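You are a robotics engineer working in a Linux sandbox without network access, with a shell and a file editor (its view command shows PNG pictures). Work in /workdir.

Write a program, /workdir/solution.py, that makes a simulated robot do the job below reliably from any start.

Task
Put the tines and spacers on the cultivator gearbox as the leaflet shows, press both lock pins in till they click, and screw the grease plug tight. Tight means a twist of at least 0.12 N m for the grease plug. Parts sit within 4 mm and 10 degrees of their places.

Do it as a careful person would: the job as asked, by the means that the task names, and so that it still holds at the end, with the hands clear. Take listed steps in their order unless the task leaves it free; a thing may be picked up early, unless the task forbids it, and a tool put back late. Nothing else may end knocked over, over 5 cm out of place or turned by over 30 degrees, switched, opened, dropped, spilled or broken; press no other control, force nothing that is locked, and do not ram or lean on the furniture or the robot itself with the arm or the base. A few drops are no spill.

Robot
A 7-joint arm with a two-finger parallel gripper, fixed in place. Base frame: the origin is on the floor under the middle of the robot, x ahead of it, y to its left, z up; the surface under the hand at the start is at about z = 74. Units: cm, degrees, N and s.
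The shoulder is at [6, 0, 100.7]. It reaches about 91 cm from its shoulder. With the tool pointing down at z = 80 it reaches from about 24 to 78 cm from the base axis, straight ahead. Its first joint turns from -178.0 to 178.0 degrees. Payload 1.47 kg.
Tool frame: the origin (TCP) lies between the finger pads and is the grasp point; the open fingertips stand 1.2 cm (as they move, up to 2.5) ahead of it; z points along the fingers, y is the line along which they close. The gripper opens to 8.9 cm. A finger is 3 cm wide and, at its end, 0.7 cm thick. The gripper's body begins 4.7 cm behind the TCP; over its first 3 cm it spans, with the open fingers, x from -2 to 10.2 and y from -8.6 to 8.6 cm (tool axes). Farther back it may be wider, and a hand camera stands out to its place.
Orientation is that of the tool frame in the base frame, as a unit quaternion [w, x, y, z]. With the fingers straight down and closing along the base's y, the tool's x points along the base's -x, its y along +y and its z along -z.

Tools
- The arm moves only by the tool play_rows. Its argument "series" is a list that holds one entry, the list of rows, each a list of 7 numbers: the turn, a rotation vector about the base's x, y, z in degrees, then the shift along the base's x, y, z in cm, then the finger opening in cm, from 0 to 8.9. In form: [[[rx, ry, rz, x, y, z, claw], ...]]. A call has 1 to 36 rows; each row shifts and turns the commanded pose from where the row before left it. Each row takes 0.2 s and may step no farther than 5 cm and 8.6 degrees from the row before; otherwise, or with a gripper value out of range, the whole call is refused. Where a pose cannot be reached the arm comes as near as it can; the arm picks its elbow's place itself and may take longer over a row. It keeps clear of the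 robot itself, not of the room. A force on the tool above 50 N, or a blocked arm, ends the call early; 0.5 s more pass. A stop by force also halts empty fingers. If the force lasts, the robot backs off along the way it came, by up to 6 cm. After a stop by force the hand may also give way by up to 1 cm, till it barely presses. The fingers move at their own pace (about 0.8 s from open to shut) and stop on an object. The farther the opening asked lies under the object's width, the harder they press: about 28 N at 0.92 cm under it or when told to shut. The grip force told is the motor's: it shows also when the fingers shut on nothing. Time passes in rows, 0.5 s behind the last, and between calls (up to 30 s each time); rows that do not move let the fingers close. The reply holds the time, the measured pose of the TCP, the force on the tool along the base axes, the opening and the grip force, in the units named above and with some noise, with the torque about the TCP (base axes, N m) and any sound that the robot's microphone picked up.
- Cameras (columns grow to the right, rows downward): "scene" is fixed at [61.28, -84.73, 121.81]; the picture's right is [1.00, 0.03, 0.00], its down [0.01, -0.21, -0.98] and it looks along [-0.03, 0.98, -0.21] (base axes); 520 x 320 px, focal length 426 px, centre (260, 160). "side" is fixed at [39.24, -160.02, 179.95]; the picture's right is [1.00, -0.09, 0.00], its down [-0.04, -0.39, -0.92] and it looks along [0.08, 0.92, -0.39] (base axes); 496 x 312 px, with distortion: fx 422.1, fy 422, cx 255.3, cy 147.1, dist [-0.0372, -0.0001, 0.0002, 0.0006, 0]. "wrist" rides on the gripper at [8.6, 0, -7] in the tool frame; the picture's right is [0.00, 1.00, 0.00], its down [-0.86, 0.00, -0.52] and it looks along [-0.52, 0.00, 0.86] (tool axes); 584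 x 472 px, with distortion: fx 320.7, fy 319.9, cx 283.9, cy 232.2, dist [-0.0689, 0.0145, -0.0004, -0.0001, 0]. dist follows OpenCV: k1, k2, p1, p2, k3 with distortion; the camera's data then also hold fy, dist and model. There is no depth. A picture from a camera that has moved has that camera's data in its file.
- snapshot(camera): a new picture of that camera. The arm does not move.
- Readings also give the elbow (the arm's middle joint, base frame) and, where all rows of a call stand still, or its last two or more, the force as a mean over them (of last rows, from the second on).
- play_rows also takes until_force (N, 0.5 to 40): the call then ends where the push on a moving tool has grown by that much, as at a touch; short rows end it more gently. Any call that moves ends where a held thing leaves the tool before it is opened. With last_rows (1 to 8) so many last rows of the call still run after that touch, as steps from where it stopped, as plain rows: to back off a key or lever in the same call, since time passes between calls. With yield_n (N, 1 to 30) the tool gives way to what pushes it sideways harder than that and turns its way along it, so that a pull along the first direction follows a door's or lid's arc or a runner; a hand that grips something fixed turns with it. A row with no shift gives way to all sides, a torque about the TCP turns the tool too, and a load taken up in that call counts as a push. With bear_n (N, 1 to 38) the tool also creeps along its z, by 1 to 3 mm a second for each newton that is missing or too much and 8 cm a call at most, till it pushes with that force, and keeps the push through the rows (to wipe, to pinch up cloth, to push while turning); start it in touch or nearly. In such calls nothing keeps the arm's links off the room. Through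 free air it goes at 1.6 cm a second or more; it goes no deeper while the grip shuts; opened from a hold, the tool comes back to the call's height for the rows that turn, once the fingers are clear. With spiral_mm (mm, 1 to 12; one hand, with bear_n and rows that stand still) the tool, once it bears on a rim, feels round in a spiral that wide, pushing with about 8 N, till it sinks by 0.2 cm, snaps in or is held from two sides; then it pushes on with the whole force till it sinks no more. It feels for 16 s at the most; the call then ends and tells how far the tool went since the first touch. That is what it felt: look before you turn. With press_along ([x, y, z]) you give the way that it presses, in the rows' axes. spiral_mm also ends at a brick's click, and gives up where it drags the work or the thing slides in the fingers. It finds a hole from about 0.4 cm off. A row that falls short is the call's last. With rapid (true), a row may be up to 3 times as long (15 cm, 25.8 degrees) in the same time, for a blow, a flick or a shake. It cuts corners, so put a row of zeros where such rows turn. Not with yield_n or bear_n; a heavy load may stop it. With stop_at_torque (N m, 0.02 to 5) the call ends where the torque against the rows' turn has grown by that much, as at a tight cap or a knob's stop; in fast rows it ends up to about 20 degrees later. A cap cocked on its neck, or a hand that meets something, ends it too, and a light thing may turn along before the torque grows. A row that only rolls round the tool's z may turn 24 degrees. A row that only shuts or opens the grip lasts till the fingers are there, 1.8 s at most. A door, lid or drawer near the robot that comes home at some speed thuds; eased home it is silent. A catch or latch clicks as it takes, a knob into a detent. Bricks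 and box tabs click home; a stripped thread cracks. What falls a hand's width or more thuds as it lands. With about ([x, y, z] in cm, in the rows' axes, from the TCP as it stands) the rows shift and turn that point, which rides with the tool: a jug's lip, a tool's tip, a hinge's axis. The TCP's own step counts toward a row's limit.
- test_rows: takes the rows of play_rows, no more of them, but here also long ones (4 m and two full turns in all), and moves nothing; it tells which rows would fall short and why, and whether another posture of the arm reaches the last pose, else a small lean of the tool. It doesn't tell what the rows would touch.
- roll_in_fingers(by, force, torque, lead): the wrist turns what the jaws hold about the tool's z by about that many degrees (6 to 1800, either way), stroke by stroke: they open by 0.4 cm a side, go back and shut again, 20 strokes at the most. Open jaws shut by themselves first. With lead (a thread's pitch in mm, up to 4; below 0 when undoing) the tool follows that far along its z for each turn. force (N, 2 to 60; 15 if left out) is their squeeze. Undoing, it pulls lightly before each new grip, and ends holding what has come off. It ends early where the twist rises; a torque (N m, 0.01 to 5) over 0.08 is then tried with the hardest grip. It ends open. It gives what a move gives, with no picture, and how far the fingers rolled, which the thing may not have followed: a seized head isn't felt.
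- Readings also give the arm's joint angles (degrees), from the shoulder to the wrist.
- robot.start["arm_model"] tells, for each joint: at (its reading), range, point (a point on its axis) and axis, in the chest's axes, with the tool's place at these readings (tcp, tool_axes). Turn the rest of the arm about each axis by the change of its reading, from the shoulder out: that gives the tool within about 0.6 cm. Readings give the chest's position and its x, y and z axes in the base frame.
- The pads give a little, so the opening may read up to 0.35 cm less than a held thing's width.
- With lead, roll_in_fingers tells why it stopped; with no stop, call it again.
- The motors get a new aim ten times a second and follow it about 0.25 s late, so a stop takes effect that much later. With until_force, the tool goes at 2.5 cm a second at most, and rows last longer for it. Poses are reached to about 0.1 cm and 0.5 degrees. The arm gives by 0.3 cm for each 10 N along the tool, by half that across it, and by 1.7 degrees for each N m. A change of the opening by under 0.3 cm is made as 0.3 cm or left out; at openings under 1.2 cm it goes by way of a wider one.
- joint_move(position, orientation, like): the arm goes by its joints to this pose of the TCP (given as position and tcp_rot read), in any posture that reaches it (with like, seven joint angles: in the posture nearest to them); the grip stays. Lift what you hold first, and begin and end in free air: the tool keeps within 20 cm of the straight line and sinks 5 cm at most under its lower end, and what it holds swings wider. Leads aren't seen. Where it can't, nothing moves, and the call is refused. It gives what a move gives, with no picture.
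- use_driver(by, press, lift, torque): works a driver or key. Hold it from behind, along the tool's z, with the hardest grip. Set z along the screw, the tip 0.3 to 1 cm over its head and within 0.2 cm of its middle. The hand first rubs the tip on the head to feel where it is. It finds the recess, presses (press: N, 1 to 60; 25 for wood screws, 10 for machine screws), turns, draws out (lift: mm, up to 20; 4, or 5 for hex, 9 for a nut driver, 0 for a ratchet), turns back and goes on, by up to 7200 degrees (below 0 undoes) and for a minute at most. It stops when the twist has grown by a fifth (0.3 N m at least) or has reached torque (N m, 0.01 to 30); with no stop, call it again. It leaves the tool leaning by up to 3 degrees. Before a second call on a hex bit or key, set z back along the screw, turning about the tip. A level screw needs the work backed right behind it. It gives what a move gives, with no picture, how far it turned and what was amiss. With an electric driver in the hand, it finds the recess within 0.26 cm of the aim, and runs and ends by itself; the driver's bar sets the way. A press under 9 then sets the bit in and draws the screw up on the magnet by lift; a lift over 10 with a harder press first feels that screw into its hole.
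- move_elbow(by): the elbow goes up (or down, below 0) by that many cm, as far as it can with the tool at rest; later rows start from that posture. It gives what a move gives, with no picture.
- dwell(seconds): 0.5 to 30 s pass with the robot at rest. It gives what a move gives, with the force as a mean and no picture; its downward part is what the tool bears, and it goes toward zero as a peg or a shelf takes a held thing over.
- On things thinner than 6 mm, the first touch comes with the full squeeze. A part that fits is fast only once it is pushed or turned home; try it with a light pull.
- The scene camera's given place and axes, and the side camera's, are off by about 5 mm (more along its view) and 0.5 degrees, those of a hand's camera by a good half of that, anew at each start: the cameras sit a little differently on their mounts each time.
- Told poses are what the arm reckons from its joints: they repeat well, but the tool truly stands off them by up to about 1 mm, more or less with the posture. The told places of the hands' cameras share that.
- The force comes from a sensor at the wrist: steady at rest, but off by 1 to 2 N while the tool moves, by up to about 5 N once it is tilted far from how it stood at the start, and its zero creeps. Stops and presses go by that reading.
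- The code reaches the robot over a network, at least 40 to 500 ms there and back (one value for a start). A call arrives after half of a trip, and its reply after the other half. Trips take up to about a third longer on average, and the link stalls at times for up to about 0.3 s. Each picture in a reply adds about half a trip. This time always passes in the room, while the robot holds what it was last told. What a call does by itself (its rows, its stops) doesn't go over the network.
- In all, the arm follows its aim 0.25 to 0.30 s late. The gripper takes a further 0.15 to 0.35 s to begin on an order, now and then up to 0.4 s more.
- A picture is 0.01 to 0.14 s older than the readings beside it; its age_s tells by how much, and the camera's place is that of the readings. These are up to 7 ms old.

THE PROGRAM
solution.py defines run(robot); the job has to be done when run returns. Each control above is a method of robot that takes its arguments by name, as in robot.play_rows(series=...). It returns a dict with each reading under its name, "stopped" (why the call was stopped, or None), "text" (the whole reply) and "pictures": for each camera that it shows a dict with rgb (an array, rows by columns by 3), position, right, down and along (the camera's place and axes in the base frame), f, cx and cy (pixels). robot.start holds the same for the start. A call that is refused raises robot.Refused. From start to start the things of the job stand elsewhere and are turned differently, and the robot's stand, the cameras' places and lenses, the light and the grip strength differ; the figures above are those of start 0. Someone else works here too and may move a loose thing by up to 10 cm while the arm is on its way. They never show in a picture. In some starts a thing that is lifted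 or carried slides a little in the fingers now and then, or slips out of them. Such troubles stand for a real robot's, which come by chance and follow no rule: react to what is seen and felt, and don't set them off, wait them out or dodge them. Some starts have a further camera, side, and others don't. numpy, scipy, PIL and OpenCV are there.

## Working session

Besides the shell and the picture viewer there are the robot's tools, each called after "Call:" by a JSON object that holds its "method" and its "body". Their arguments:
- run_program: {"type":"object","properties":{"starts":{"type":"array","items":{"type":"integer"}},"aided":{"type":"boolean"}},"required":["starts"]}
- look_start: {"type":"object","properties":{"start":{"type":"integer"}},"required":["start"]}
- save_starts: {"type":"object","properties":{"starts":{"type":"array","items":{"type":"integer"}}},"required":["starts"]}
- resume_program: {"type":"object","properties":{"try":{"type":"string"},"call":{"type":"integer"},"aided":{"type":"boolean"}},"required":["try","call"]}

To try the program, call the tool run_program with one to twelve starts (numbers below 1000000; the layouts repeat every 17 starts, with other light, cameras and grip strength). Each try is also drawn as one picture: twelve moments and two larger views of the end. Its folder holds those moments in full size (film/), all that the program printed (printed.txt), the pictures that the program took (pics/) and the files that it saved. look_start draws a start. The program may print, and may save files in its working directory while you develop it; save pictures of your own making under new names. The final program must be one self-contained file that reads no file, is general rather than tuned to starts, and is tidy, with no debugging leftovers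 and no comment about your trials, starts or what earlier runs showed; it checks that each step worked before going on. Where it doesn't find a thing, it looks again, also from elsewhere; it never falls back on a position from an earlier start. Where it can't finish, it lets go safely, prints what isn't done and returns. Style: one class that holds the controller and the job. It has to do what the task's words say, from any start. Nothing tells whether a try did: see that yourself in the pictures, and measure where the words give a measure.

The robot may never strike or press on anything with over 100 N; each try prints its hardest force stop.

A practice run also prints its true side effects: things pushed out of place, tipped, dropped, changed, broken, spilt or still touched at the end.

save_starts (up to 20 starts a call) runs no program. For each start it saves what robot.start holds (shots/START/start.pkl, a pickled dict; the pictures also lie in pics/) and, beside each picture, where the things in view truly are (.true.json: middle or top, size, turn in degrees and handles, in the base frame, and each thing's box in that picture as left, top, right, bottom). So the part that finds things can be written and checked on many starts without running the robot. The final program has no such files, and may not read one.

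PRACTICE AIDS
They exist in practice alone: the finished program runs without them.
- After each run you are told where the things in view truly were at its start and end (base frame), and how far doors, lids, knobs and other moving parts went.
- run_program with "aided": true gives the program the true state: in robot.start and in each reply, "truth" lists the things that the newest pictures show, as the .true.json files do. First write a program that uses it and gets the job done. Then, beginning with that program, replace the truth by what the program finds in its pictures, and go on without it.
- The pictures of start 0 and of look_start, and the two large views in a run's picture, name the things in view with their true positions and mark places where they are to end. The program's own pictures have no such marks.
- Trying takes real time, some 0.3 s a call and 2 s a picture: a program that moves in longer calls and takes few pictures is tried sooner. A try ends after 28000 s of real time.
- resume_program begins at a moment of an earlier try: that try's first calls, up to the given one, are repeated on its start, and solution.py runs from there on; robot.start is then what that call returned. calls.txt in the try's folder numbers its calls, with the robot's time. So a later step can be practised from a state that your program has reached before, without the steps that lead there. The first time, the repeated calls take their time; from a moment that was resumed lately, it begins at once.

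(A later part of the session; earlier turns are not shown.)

```bash
cd /workdir && ls && wc -l solution.py && python3 -c "import ast;ast.parse(open('solution.py').read())" && grep -n "truth\|open(\|pickle\|imwrite" solution.py | head
```

```text
ba.py
base.py
crop.py
dev.py
e1.py
e10.py
e11.py
e2.py
e3.py
e4.py
e5.py
e6.py
e7.py
e8.py
e9.py
ed.py
fin.py
geo.py
k1.py
lg.sh
mk.sh
mon.py
ov.py
pics
pk.py
runs
shots
solution.py
src
src_old
src_sweep
src_v2
src_v3
src_v4
src_v5
src_v6
src_v7
start0
t1.py
t10.py
t11.py
t12.py
t13.py
t14.py
t15.py
t16.py
t17.py
t18.py
t19.py
t2.py
t20.py
t21.py
t22.py
t23.py
t24.py
t25.py
t26.py
t27.py
t28.py
t29.py
t3.py
t30.py
t31.py
t4.py
t40.py
t41.py
t42.py
t43.py
t44.py
t45.py
t46.py
t47.py
t48.py
t5.py
t50.py
t51.py
t52.py
t53.py
t54.py
t6.py
t7.py
t8.py
t9.py
t_cal.py
t_cal2.py
t_peg.py
t_plan.py
tab.py
v
z1.py
1683 solution.py
```

Call:
{"method": "run_program", "body": {"starts": [78,79,80,81,82,83,84,85,86,87]}}

```text
start 78: the program ran to its end; ended at 800 s after 338 calls; force stops 0; side effects: none; picture: runs/039_start78/film.png
truly, at the start (base frame, cm): dust cap middle [11.3, 44.6, 77.3], turned -135.0 degrees; short spacer middle [7.1, 48.8, 76.3], turned -135.0 degrees; star tine middle [15.8, 61.8, 82.7], turned 45.0 degrees; long spacer middle [2.4, 53.6, 76.3], turned -135.0 degrees; star tine middle [9.5, 68.2, 82.7], turned 45.0 degrees; end collar middle [-2.3, 58.2, 76.7], turned -135.0 degrees; dust cap middle [37.5, 18.5, 77.3], turned -135.0 degrees; star tine middle [54.7, 23.0, 82.7], turned 45.0 degrees; long spacer middle [46.5, 9.5, 76.3], turned -135.0 degrees; star tine middle [61.1, 16.6, 82.7], turned 45.0 degrees; end collar middle [51.2, 4.8, 76.7], turned -135.0 degrees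; lock pin middle [19.2, 34.4, 75.6], turned 87.0 degrees; lock pin middle [27.3, 25.2, 75.6], turned 5.0 degrees; grease plug middle [27.3, 32.4, 76.1], turned -98.0 degrees
truly, at the end (base frame, cm): dust cap middle [31.0, 43.2, 85.9], turned -135.0 degrees; short spacer middle [30.1, 44.2, 85.9], turned -135.0 degrees; star tine middle [28.6, 45.6, 85.9], turned -135.0 degrees; long spacer middle [26.7, 47.5, 85.9], turned -135.0 degrees; star tine middle [24.8, 49.5, 85.9], turned -135.0 degrees; end collar middle [23.6, 50.7, 85.9], turned -135.0 degrees; dust cap middle [36.1, 38.1, 85.9], turned 45.0 degrees; short spacer middle [37.1, 37.1, 85.9], turned -135.0 degrees; star tine middle [38.5, 35.7, 85.9], turned -135.0 degrees; long spacer middle [40.4, 33.8, 85.9], turned 45.0 degrees; star tine middle [42.4, 31.9, 85.9], turned -135.0 degrees; grease plug middle [33.6, 40.7, 91.7], turned -146.0 degrees; cultivator gearbox middle [34.6, 41.7, 83.6], turned -45.0 degrees; tine kit board middle [32.2, 39.3, 78.3], turned -45.0 degrees; tine leaflet middle [49.4, 66.7, 87.3], turned -42.0 degrees
All parts are on, both pins clicked and the plug is tight.

start 79: the program ran to its end; ended at 844 s after 384 calls; force stops 0; side effects: none; picture: runs/039_start79/film.png
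truly, at the start (base frame, cm): dust cap middle [11.4, 44.6, 77.3], turned -135.0 degrees; short spacer middle [7.1, 48.8, 76.3], turned -135.0 degrees; star tine middle [15.9, 61.8, 82.7], turned 45.0 degrees; long spacer middle [2.4, 53.6, 76.3], turned -135.0 degrees; star tine middle [9.5, 68.2, 82.7], turned 45.0 degrees; end collar middle [-2.3, 58.2, 76.7], turned -135.0 degrees; dust cap middle [37.5, 18.4, 77.3], turned -135.0 degrees; short spacer middle [41.8, 14.2, 76.3], turned -135.0 degrees; star tine middle [54.8, 22.9, 82.7], turned 45.0 degrees; long spacer middle [46.5, 9.4, 76.3], turned -135.0 degrees; star tine middle [61.1, 16.6, 82.7], turned 45.0 degrees; end collar middle [51.2, 4.8, 76.7], turned -135.0 degrees; lock pin middle [23.4, 37.7, 75.7], turned 164.0 degrees; lock pin middle [25.5, 29.6, 75.6], turned 89.0 degrees; grease plug middle [28.2, 21.1, 76.1], turned 111.0 degrees; cultivator gearbox middle [34.7, 41.7, 83.6], turned -45.0 degrees
truly, at the end (base frame, cm): dust cap middle [31.0, 43.2, 85.9], turned -135.0 degrees; short spacer middle [30.0, 44.2, 85.9], turned 45.0 degrees; star tine middle [28.6, 45.6, 85.9], turned 45.0 degrees; long spacer middle [26.7, 47.5, 85.9], turned -135.0 degrees; star tine middle [24.8, 49.4, 85.9], turned 45.0 degrees; end collar middle [23.6, 50.6, 85.9], turned 45.0 degrees; dust cap middle [36.1, 38.1, 85.9], turned 45.0 degrees; short spacer middle [37.1, 37.1, 85.9], turned 45.0 degrees; star tine middle [38.5, 35.7, 85.9], turned 45.0 degrees; long spacer middle [40.4, 33.8, 85.9], turned 45.0 degrees; star tine middle [42.3, 31.9, 85.9], turned 45.0 degrees; end collar middle [43.5, 30.7, 85.9], turned 45.0 degrees; lock pin middle [22.6, 51.6, 86.5], turned 138.0 degrees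; lock pin middle [44.6, 29.7, 86.5], turned -46.0 degrees; grease plug middle [33.6, 40.6, 91.7], turned 61.0 degrees; cultivator gearbox middle [34.6, 41.7, 83.6], turned -45.0 degrees
All parts are on, both pins clicked and the plug is tight.

start 80: the program ran to its end; ended at 739 s after 356 calls; force stops 0; side effects: none; picture: runs/039_start80/film.png
truly, at the start (base frame, cm): dust cap middle [32.6, 44.6, 77.3], turned -135.0 degrees; short spacer middle [28.3, 48.8, 76.3], turned -135.0 degrees; star tine middle [37.1, 61.8, 82.7], turned 45.0 degrees; long spacer middle [23.6, 53.6, 76.3], turned -135.0 degrees; star tine middle [30.7, 68.2, 82.7], turned 45.0 degrees; end collar middle [18.9, 58.2, 76.7], turned -135.0 degrees; dust cap middle [58.7, 18.5, 77.3], turned -135.0 degrees; short spacer middle [63.0, 14.2, 76.3], turned -135.0 degrees; star tine middle [76.0, 23.0, 82.7], turned 45.0 degrees; long spacer middle [67.7, 9.5, 76.3], turned -135.0 degrees; star tine middle [82.3, 16.6, 82.7], turned 45.0 degrees; end collar middle [72.4, 4.8, 76.7], turned -135.0 degrees; lock pin middle [43.5, 38.8, 75.6], turned 97.0 degrees; lock pin middle [56.1, 24.7, 75.6], turned 5.0 degrees; grease plug middle [49.3, 30.1, 76.2], turned 63.0 degrees
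truly, at the end (base frame, cm): dust cap middle [52.3, 43.2, 85.9], turned -135.0 degrees; short spacer middle [51.3, 44.2, 85.9], turned -135.0 degrees; star tine middle [49.9, 45.6, 85.9], turned -135.0 degrees; long spacer middle [47.9, 47.6, 85.9], turned -135.0 degrees; star tine middle [46.0, 49.5, 85.9], turned -135.0 degrees; end collar middle [44.8, 50.7, 85.9], turned -135.0 degrees; dust cap middle [57.4, 38.2, 85.9], turned -135.0 degrees; short spacer middle [58.3, 37.2, 85.9], turned -135.0 degrees; star tine middle [59.7, 35.7, 85.9], turned -135.0 degrees; long spacer middle [61.7, 33.8, 85.9], turned 45.0 degrees; star tine middle [63.5, 31.9, 85.9], turned 45.0 degrees; end collar middle [64.8, 30.7, 85.9], turned 45.0 degrees; lock pin middle [43.8, 51.7, 86.5], turned 153.0 degrees; lock pin middle [65.8, 29.7, 86.5], turned -85.0 degrees; grease plug middle [54.8, 40.7, 91.7], turned 111.0 degrees; cultivator gearbox middle [55.9, 41.7, 83.6], turned -45.0 degrees
All parts are on, both pins clicked and the plug is tight.

start 81: the program ran to its end; ended at 726 s after 325 calls; force stops 0; side effects: none; picture: runs/039_start81/film.png
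truly, at the start (base frame, cm): dust cap middle [18.4, 58.7, 77.3], turned -135.0 degrees; short spacer middle [14.2, 63.0, 76.3], turned -135.0 degrees; star tine middle [22.9, 76.0, 82.7], turned 45.0 degrees; long spacer middle [9.4, 67.7, 76.3], turned -135.0 degrees; star tine middle [16.6, 82.3, 82.7], turned 45.0 degrees; end collar middle [4.8, 72.4, 76.7], turned -135.0 degrees; dust cap middle [44.6, 32.6, 77.3], turned -135.0 degrees; short spacer middle [48.8, 28.3, 76.3], turned -135.0 degrees; star tine middle [61.8, 37.1, 82.7], turned 45.0 degrees; long spacer middle [53.6, 23.6, 76.3], turned -135.0 degrees; star tine middle [68.2, 30.7, 82.7], turned 45.0 degrees; end collar middle [58.2, 18.9, 76.7], turned -135.0 degrees; lock pin middle [17.4, 51.5, 75.0], turned -170.0 degrees; lock pin middle [32.9, 40.3, 75.6], turned 50.0 degrees; grease plug middle [30.0, 42.3, 76.1], turned -32.0 degrees
truly, at the end (base frame, cm): dust cap middle [38.1, 57.3, 85.9], turned 45.0 degrees; short spacer middle [37.1, 58.3, 85.9], turned 45.0 degrees; star tine middle [35.7, 59.7, 85.9], turned 45.0 degrees; long spacer middle [33.8, 61.6, 85.9], turned 45.0 degrees; star tine middle [31.9, 63.5, 85.9], turned 45.0 degrees; end collar middle [30.7, 64.8, 85.9], turned 45.0 degrees; dust cap middle [43.2, 52.2, 85.9], turned 45.0 degrees; short spacer middle [44.2, 51.2, 85.9], turned 45.0 degrees; star tine middle [45.6, 49.8, 85.9], turned -135.0 degrees; long spacer middle [47.5, 47.9, 85.9], turned 45.0 degrees; star tine middle [49.4, 46.0, 85.9], turned 45.0 degrees; end collar middle [50.6, 44.8, 85.9], turned -135.0 degrees; lock pin middle [29.7, 65.8, 86.5], turned -104.0 degrees; lock pin middle [51.6, 43.8, 86.5], turned -73.0 degrees; grease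 plug middle [40.7, 54.8, 91.7], turned 61.0 degrees; cultivator gearbox middle [41.7, 55.8, 83.6], turned -45.0 degrees
All parts are on, both pins clicked and the plug is tight.

start 82: the program ran to its end; ended at 763 s after 326 calls; force stops 0; side effects: none; picture: runs/039_start82/film.png
truly, at the start (base frame, cm): dust cap middle [29.0, 48.1, 77.3], turned -135.0 degrees; short spacer middle [24.8, 52.4, 76.3], turned -135.0 degrees; star tine middle [33.5, 65.4, 82.7], turned 45.0 degrees; long spacer middle [20.0, 57.1, 76.3], turned -135.0 degrees; star tine middle [27.2, 71.7, 82.7], turned 45.0 degrees; end collar middle [15.4, 61.8, 76.7], turned -135.0 degrees; dust cap middle [55.2, 22.0, 77.3], turned -135.0 degrees; short spacer middle [59.4, 17.7, 76.3], turned -135.0 degrees; star tine middle [72.4, 26.5, 82.7], turned 45.0 degrees; long spacer middle [64.2, 13.0, 76.3], turned -135.0 degrees; star tine middle [78.8, 20.1, 82.7], turned 45.0 degrees; end collar middle [68.8, 8.3, 76.7], turned -135.0 degrees; lock pin middle [16.1, 54.1, 75.6], turned 40.0 degrees; lock pin middle [46.3, 33.6, 75.6], turned 95.0 degrees; grease plug middle [48.4, 22.3, 76.1], turned -35.0 degrees
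truly, at the end (base frame, cm): dust cap middle [48.7, 46.8, 85.9], turned -135.0 degrees; short spacer middle [47.7, 47.8, 85.9], turned -135.0 degrees; star tine middle [46.3, 49.2, 85.9], turned 45.0 degrees; long spacer middle [44.4, 51.1, 85.9], turned -135.0 degrees; star tine middle [42.5, 53.0, 85.9], turned 45.0 degrees; end collar middle [41.3, 54.2, 85.9], turned -135.0 degrees; dust cap middle [53.8, 41.7, 85.9], turned 45.0 degrees; short spacer middle [54.8, 40.7, 85.9], turned -135.0 degrees; star tine middle [56.2, 39.3, 85.9], turned -135.0 degrees; long spacer middle [58.1, 37.4, 85.9], turned 45.0 degrees; star tine middle [60.0, 35.5, 85.9], turned -135.0 degrees; end collar middle [61.2, 34.2, 85.9], turned -134.0 degrees; lock pin middle [40.3, 55.2, 86.5], turned -169.0 degrees; lock pin middle [62.2, 33.2, 86.5], turned -77.0 degrees; grease plug middle [51.3, 44.2, 91.7], turned -33.0 degrees; cultivator gearbox middle [52.3, 45.3, 83.6], turned -45.0 degrees
All parts are on, both pins clicked and the plug is tight.

start 83: the program ran to its end; ended at 834 s after 367 calls; force stops 1, the hardest at 57 N; side effects: none; picture: runs/039_start83/film.png
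truly, at the start (base frame, cm): dust cap middle [54.6, 8.5, 77.3], turned 180.0 degrees; short spacer middle [54.6, 14.5, 76.3], turned 180.0 degrees; star tine middle [69.9, 17.5, 82.7], turned 0.0 degrees; long spacer middle [54.6, 21.2, 76.3], turned 180.0 degrees; star tine middle [69.9, 26.5, 82.7], turned 0.0 degrees; end collar middle [54.6, 27.8, 76.7], turned 180.0 degrees; dust cap middle [54.6, -28.5, 77.3], turned 180.0 degrees; short spacer middle [54.6, -34.5, 76.3], turned 180.0 degrees; star tine middle [69.9, -37.5, 82.7], turned 0.0 degrees; long spacer middle [54.6, -41.2, 76.3], turned 180.0 degrees; star tine middle [69.9, -46.5, 82.7], turned 0.0 degrees; end collar middle [54.6, -47.8, 76.7], turned 180.0 degrees; lock pin middle [52.7, -4.1, 75.6], turned 77.0 degrees; lock pin middle [50.1, -6.6, 75.6], turned -17.0 degrees; grease plug middle [51.0, -22.8, 76.1], turned -42.0 degrees; cultivator gearbox middle [69.0, -10.0, 83.6], turned -90.0 degrees
truly, at the end (base frame, cm): dust cap middle [67.5, -6.4, 85.9], turned 180.0 degrees; short spacer middle [67.5, -5.0, 85.9], turned 180.0 degrees; star tine middle [67.5, -3.0, 85.9], turned 180.0 degrees; long spacer middle [67.5, -0.3, 85.9], turned 180.0 degrees; star tine middle [67.5, 2.4, 85.9], turned 0.0 degrees; end collar middle [67.5, 4.1, 85.9], turned 180.0 degrees; dust cap middle [67.5, -13.6, 85.9], turned 180.0 degrees; short spacer middle [67.5, -15.0, 85.9], turned 180.0 degrees; star tine middle [67.5, -17.0, 85.9], turned 180.0 degrees; long spacer middle [67.5, -19.7, 85.9], turned 0.0 degrees; star tine middle [67.5, -22.4, 85.9], turned 0.0 degrees; end collar middle [67.5, -24.1, 85.9], turned 0.0 degrees; lock pin middle [67.5, 5.5, 86.5], turned 130.0 degrees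; lock pin middle [67.5, -25.5, 86.5], turned -130.0 degrees; grease plug middle [67.5, -10.0, 91.7], turned -11.0 degrees; cultivator gearbox middle [69.0, -10.0, 83.6], turned -90.0 degrees
All parts are on, both pins clicked and the plug is tight.

start 84: the program ran to its end; ended at 699 s after 339 calls; force stops 0; side effects: none; picture: runs/039_start84/film.png
truly, at the start (base frame, cm): dust cap middle [18.4, 51.7, 77.3], turned -135.0 degrees; short spacer middle [14.2, 55.9, 76.3], turned -135.0 degrees; star tine middle [22.9, 68.9, 82.7], turned 45.0 degrees; long spacer middle [9.4, 60.6, 76.3], turned -135.0 degrees; star tine middle [16.5, 75.3, 82.7], turned 45.0 degrees; end collar middle [4.8, 65.3, 76.7], turned -135.0 degrees; dust cap middle [44.6, 25.5, 77.3], turned -135.0 degrees; short spacer middle [48.8, 21.3, 76.3], turned -135.0 degrees; star tine middle [61.8, 30.0, 82.7], turned 45.0 degrees; long spacer middle [53.6, 16.5, 76.3], turned -135.0 degrees; star tine middle [68.2, 23.7, 82.7], turned 45.0 degrees; end collar middle [58.2, 11.9, 76.7], turned -135.0 degrees; lock pin middle [10.0, 49.5, 74.6], turned 35.0 degrees; lock pin middle [35.2, 33.6, 75.6], turned 1.0 degrees; grease plug middle [39.4, 25.3, 76.1], turned -50.0 degrees; cultivator gearbox middle [41.7, 48.8, 83.6], turned -45.0 degrees
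truly, at the end (base frame, cm): dust cap middle [38.1, 50.3, 85.9], turned -135.0 degrees; short spacer middle [37.1, 51.3, 85.9], turned -135.0 degrees; star tine middle [35.7, 52.7, 85.9], turned 45.0 degrees; long spacer middle [33.8, 54.6, 85.9], turned -135.0 degrees; star tine middle [31.8, 56.5, 85.9], turned 45.0 degrees; end collar middle [30.7, 57.7, 85.9], turned -135.0 degrees; dust cap middle [43.2, 45.2, 85.9], turned 45.0 degrees; short spacer middle [44.2, 44.2, 85.9], turned -135.0 degrees; star tine middle [45.6, 42.8, 85.9], turned -135.0 degrees; long spacer middle [47.5, 40.9, 85.9], turned 45.0 degrees; star tine middle [49.4, 39.0, 85.9], turned 45.0 degrees; end collar middle [50.6, 37.8, 85.9], turned -135.0 degrees; lock pin middle [29.7, 58.7, 86.5], turned 17.0 degrees; lock pin middle [51.6, 36.8, 86.5], turned -62.0 degrees; grease plug middle [40.7, 47.8, 91.7], turned -15.0 degrees; cultivator gearbox middle [41.7, 48.8, 83.6], turned -45.0 degrees
All parts are on, both pins clicked and the plug is tight.

start 85: the program ran to its end; ended at 773 s after 382 calls; force stops 0; side effects: none; picture: runs/039_start85/film.png
truly, at the start (base frame, cm): dust cap middle [18.4, 58.7, 77.3], turned -135.0 degrees; short spacer middle [14.2, 63.0, 76.3], turned -135.0 degrees; star tine middle [22.9, 76.0, 82.7], turned 45.0 degrees; long spacer middle [9.4, 67.7, 76.3], turned -135.0 degrees; star tine middle [16.6, 82.3, 82.7], turned 45.0 degrees; end collar middle [4.8, 72.4, 76.7], turned -135.0 degrees; dust cap middle [44.6, 32.6, 77.3], turned -135.0 degrees; short spacer middle [48.8, 28.3, 76.3], turned -135.0 degrees; star tine middle [61.8, 37.1, 82.7], turned 45.0 degrees; long spacer middle [53.6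, 23.6, 76.3], turned -135.0 degrees; star tine middle [68.2, 30.7, 82.7], turned 45.0 degrees; end collar middle [58.2, 18.9, 76.7], turned -135.0 degrees; lock pin middle [23.2, 46.9, 75.6], turned 3.0 degrees; lock pin middle [36.0, 42.8, 75.6], turned 105.0 degrees; grease plug middle [26.9, 43.6, 76.1], turned -127.0 degrees
truly, at the end (base frame, cm): dust cap middle [38.1, 57.3, 85.9], turned 45.0 degrees; short spacer middle [37.1, 58.3, 85.9], turned 45.0 degrees; star tine middle [35.7, 59.7, 85.9], turned 45.0 degrees; long spacer middle [33.8, 61.6, 85.9], turned 45.0 degrees; star tine middle [31.9, 63.6, 85.9], turned -135.0 degrees; end collar middle [30.7, 64.8, 85.9], turned 45.0 degrees; dust cap middle [43.2, 52.2, 85.9], turned 45.0 degrees; short spacer middle [44.2, 51.3, 85.9], turned -135.0 degrees; star tine middle [45.6, 49.8, 85.9], turned 45.0 degrees; long spacer middle [47.5, 48.0, 85.9], turned 45.0 degrees; star tine middle [49.5, 46.0, 85.9], turned -142.0 degrees; end collar middle [50.7, 44.8, 85.9], turned -132.0 degrees; lock pin middle [29.7, 65.8, 86.5], turned -175.0 degrees; lock pin middle [51.6, 43.8, 86.5], turned -85.0 degrees; grease plug middle [40.7, 54.8, 91.7], turned 174.0 degrees; cultivator gearbox middle [41.7, 55.9, 83.6], turned -45.0 degrees
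All parts are on, both pins clicked and the plug is tight.

start 86: the program ran to its end; ended at 791 s after 365 calls; force stops 1, the hardest at 58 N; side effects: none; picture: runs/039_start86/film.png
truly, at the start (base frame, cm): dust cap middle [22.0, 55.2, 77.3], turned -135.0 degrees; star tine middle [26.4, 72.4, 82.7], turned 45.0 degrees; star tine middle [20.1, 78.8, 82.7], turned 45.0 degrees; dust cap middle [48.1, 29.1, 77.3], turned -135.0 degrees; short spacer middle [52.4, 24.8, 76.3], turned -135.0 degrees; star tine middle [65.4, 33.6, 82.7], turned 45.0 degrees; long spacer middle [57.1, 20.1, 76.3], turned -135.0 degrees; star tine middle [71.7, 27.2, 82.7], turned 45.0 degrees; end collar middle [61.8, 15.4, 76.7], turned -135.0 degrees; lock pin middle [25.5, 46.6, 75.6], turned -15.0 degrees; lock pin middle [37.1, 43.7, 75.6], turned 9.0 degrees; grease plug middle [39.9, 31.5, 76.1], turned -133.0 degrees; cultivator gearbox middle [45.2, 52.3, 83.6], turned -45.0 degrees
truly, at the end (base frame, cm): dust cap middle [41.6, 53.8, 85.9], turned 45.0 degrees; short spacer middle [40.6, 54.8, 85.9], turned 45.0 degrees; star tine middle [39.2, 56.2, 85.9], turned 45.0 degrees; long spacer middle [37.3, 58.1, 85.9], turned 45.0 degrees; star tine middle [35.4, 60.0, 85.9], turned -135.0 degrees; end collar middle [34.2, 61.3, 85.9], turned 45.0 degrees; dust cap middle [46.7, 48.8, 85.9], turned -135.0 degrees; short spacer middle [47.7, 47.8, 85.9], turned -135.0 degrees; star tine middle [49.1, 46.3, 85.9], turned -135.0 degrees; long spacer middle [51.0, 44.4, 85.9], turned 45.0 degrees; star tine middle [52.9, 42.5, 85.9], turned -135.0 degrees; end collar middle [54.2, 41.3, 85.9], turned -135.0 degrees; lock pin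 middle [33.2, 62.3, 86.5], turned 153.0 degrees; lock pin middle [55.2, 40.3, 86.5], turned -98.0 degrees; grease plug middle [44.2, 51.3, 91.7], turned -71.0 degrees; cultivator gearbox middle [45.2, 52.4, 83.6], turned -45.0 degrees
All parts are on, both pins clicked and the plug is tight.

start 87: the program ran to its end; ended at 737 s after 334 calls; force stops 0; side effects: none; picture: runs/039_start87/film.png
truly, at the start (base frame, cm): dust cap middle [18.4, 51.7, 77.3], turned -135.0 degrees; short spacer middle [14.2, 55.9, 76.3], turned -135.0 degrees; star tine middle [22.9, 68.9, 82.7], turned 45.0 degrees; long spacer middle [9.4, 60.6, 76.3], turned -135.0 degrees; star tine middle [16.5, 75.3, 82.7], turned 45.0 degrees; end collar middle [4.8, 65.3, 76.7], turned -135.0 degrees; dust cap middle [44.6, 25.5, 77.3], turned -135.0 degrees; short spacer middle [48.8, 21.3, 76.3], turned -135.0 degrees; star tine middle [61.8, 30.0, 82.7], turned 45.0 degrees; long spacer middle [53.6, 16.5, 76.3], turned -135.0 degrees; star tine middle [68.2, 23.7, 82.7], turned 45.0 degrees; end collar middle [58.2, 11.9, 76.7], turned -135.0 degrees; lock pin middle [26.8, 40.8, 75.6], turned 99.0 degrees; lock pin middle [35.7, 29.1, 75.6], turned 123.0 degrees; grease plug middle [31.3, 32.8, 76.1], turned 103.0 degrees
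truly, at the end (base frame, cm): dust cap middle [38.1, 50.3, 85.9], turned -135.0 degrees; short spacer middle [37.1, 51.3, 85.9], turned 45.0 degrees; star tine middle [35.7, 52.7, 85.9], turned -135.0 degrees; long spacer middle [33.8, 54.6, 85.9], turned -135.0 degrees; star tine middle [31.8, 56.5, 85.9], turned 45.0 degrees; end collar middle [30.7, 57.7, 85.9], turned -135.0 degrees; dust cap middle [43.2, 45.2, 85.9], turned -135.0 degrees; short spacer middle [44.2, 44.2, 85.9], turned -135.0 degrees; star tine middle [45.6, 42.8, 85.9], turned -135.0 degrees; long spacer middle [47.5, 40.9, 85.9], turned 45.0 degrees; star tine middle [49.4, 39.0, 85.9], turned 45.0 degrees; end collar middle [50.7, 37.8, 85.9], turned -135.0 degrees; lock pin middle [29.7, 58.7, 86.5], turned 177.0 degrees; lock pin middle [51.6, 36.8, 86.5], turned -96.0 degrees; grease plug middle [40.6, 47.8, 91.7], turned -175.0 degrees; cultivator gearbox middle [41.7, 48.8, 83.6], turned -45.0 degrees
All parts are on, both pins clicked and the plug is tight.
```

View /workdir/runs/039_start78/film.png

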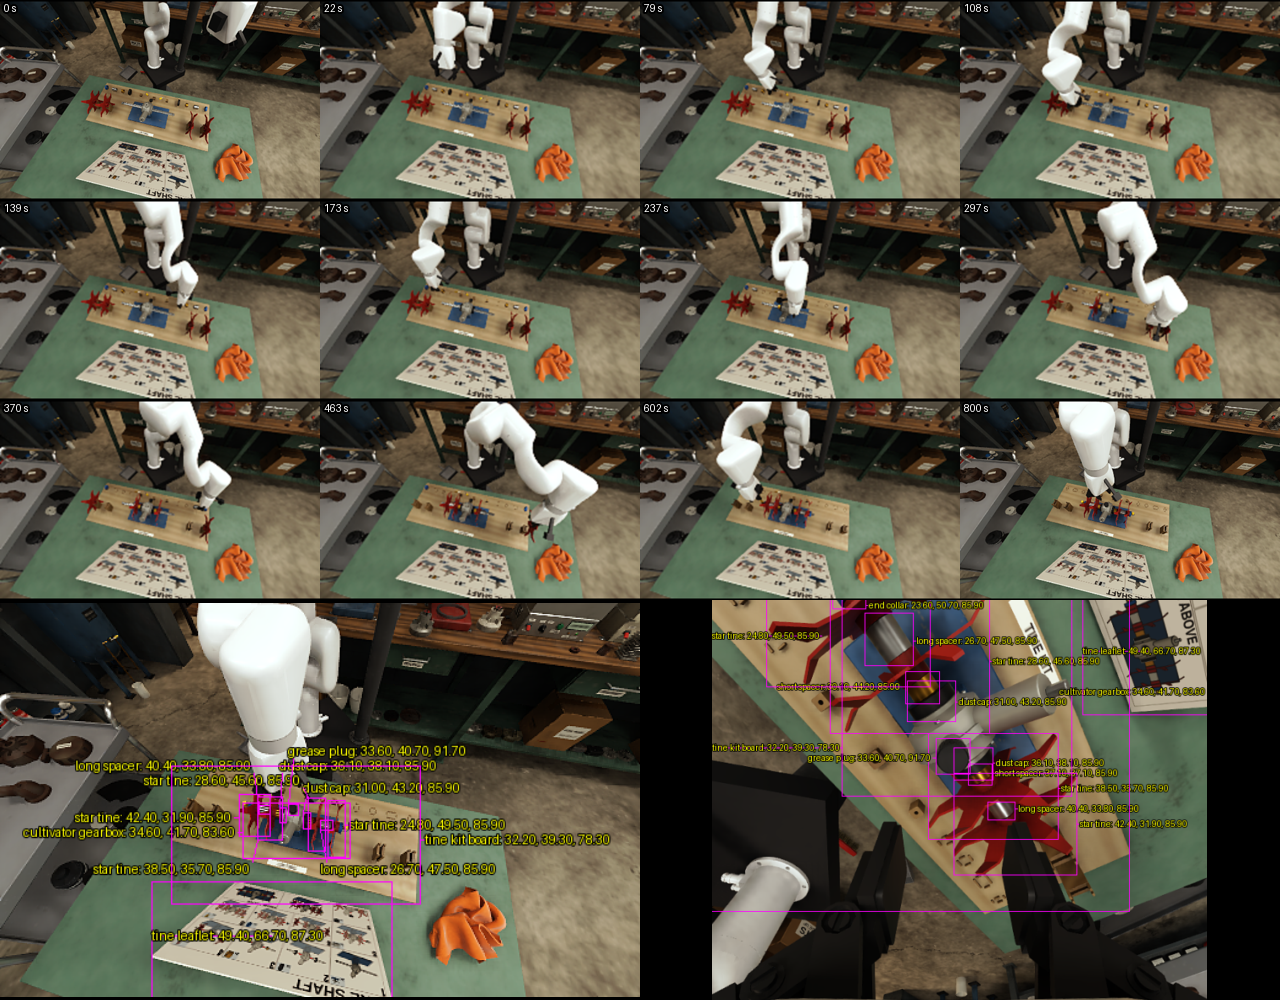

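```bash
cd /workdir && ls runs/039_start78 runs/039_start78/film && ls runs/039_start78/pics | tail -8 && for s in 78 79 80 81 82 83 84 85 86 87; do echo "== $s"; cat runs/039_start$s/printed.txt; done; tail -30 runs/039_start78/calls.txt | cut -c1-220
```

```text
runs/039_start78:
calls.txt
film
film.png
pics
printed.txt
solution.py

runs/039_start78/film:
00_0s.png
01_22s.png
02_79s.png
03_108s.png
04_139s.png
05_173s.png
06_237s.png
07_297s.png
08_370s.png
09_463s.png
10_602s.png
11_800s.png
341_wrist.json
341_wrist.png
358_wrist.json
358_wrist.png
365_wrist.json
365_wrist.png
376_wrist.json
376_wrist.png
== 78
All parts are on, both pins clicked and the plug is tight.
== 79
All parts are on, both pins clicked and the plug is tight.
== 80
All parts are on, both pins clicked and the plug is tight.
== 81
All parts are on, both pins clicked and the plug is tight.
== 82
All parts are on, both pins clicked and the plug is tight.
== 83
All parts are on, both pins clicked and the plug is tight.
== 84
All parts are on, both pins clicked and the plug is tight.
== 85
All parts are on, both pins clicked and the plug is tight.
== 86
All parts are on, both pins clicked and the plug is tight.
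== 87
All parts are on, both pins clicked and the plug is tight.
309 667.3 s play_rows
310 673.7 s play_rows
311 675.4 s play_rows
312 676.6 s play_rows
313 677.0 s snapshot
314 678.9 s play_rows
315 680.6 s play_rows
316 682.2 s play_rows
317 683.6 s play_rows
318 687.2 s play_rows
319 688.4 s play_rows
320 688.8 s snapshot
321 690.2 s play_rows
322 691.4 s play_rows
323 692.5 s play_rows
324 693.7 s play_rows
325 696.0 s play_rows
326 697.5 s play_rows
327 699.1 s play_rows
328 702.9 s play_rows
329 704.4 s play_rows
330 705.5 s play_rows
331 706.0 s snapshot
332 707.6 s play_rows
333 708.7 s play_rows
334 772.4 s roll_in_fingers
335 795.5 s roll_in_fingers
336 797.0 s play_rows
337 798.3 s play_rows
338 799.6 s play_rows
```

```bash
cd /workdir && ls runs/039_start78/pics | grep png | tail -14 && python3 -c "
from PIL import Image
import glob
fs=sorted(glob.glob('runs/039_start78/pics/*_wrist.png'))[-6:]
ims=[Image.open(f).convert('RGB') for f in fs]
w,h=ims[0].size
M=Image.new('RGB',(w*3,h*2))
for i,im in enumerate(ims): M.paste(im,((i%3)*w,(i//3)*h))
M.save('v/s78_late.png')
im=Image.open('runs/039_start78/film/11_800s.png');print(im.size)
W,H=im.size
im.crop((int(W*.3),int(H*.38),int(W*.65),int(H*.75))).resize((1100,int(1100*(H*.37)/(W*.35))),Image.LANCZOS).save('v/s78_end.png')
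"
```

```text
246_wrist.png
253_wrist.png
256_wrist.png
267_wrist.png
274_wrist.png
287_wrist.png
295_wrist.png
307_wrist.png
314_wrist.png
333_wrist.png
341_wrist.png
358_wrist.png
365_wrist.png
376_wrist.png
(640, 400)
```

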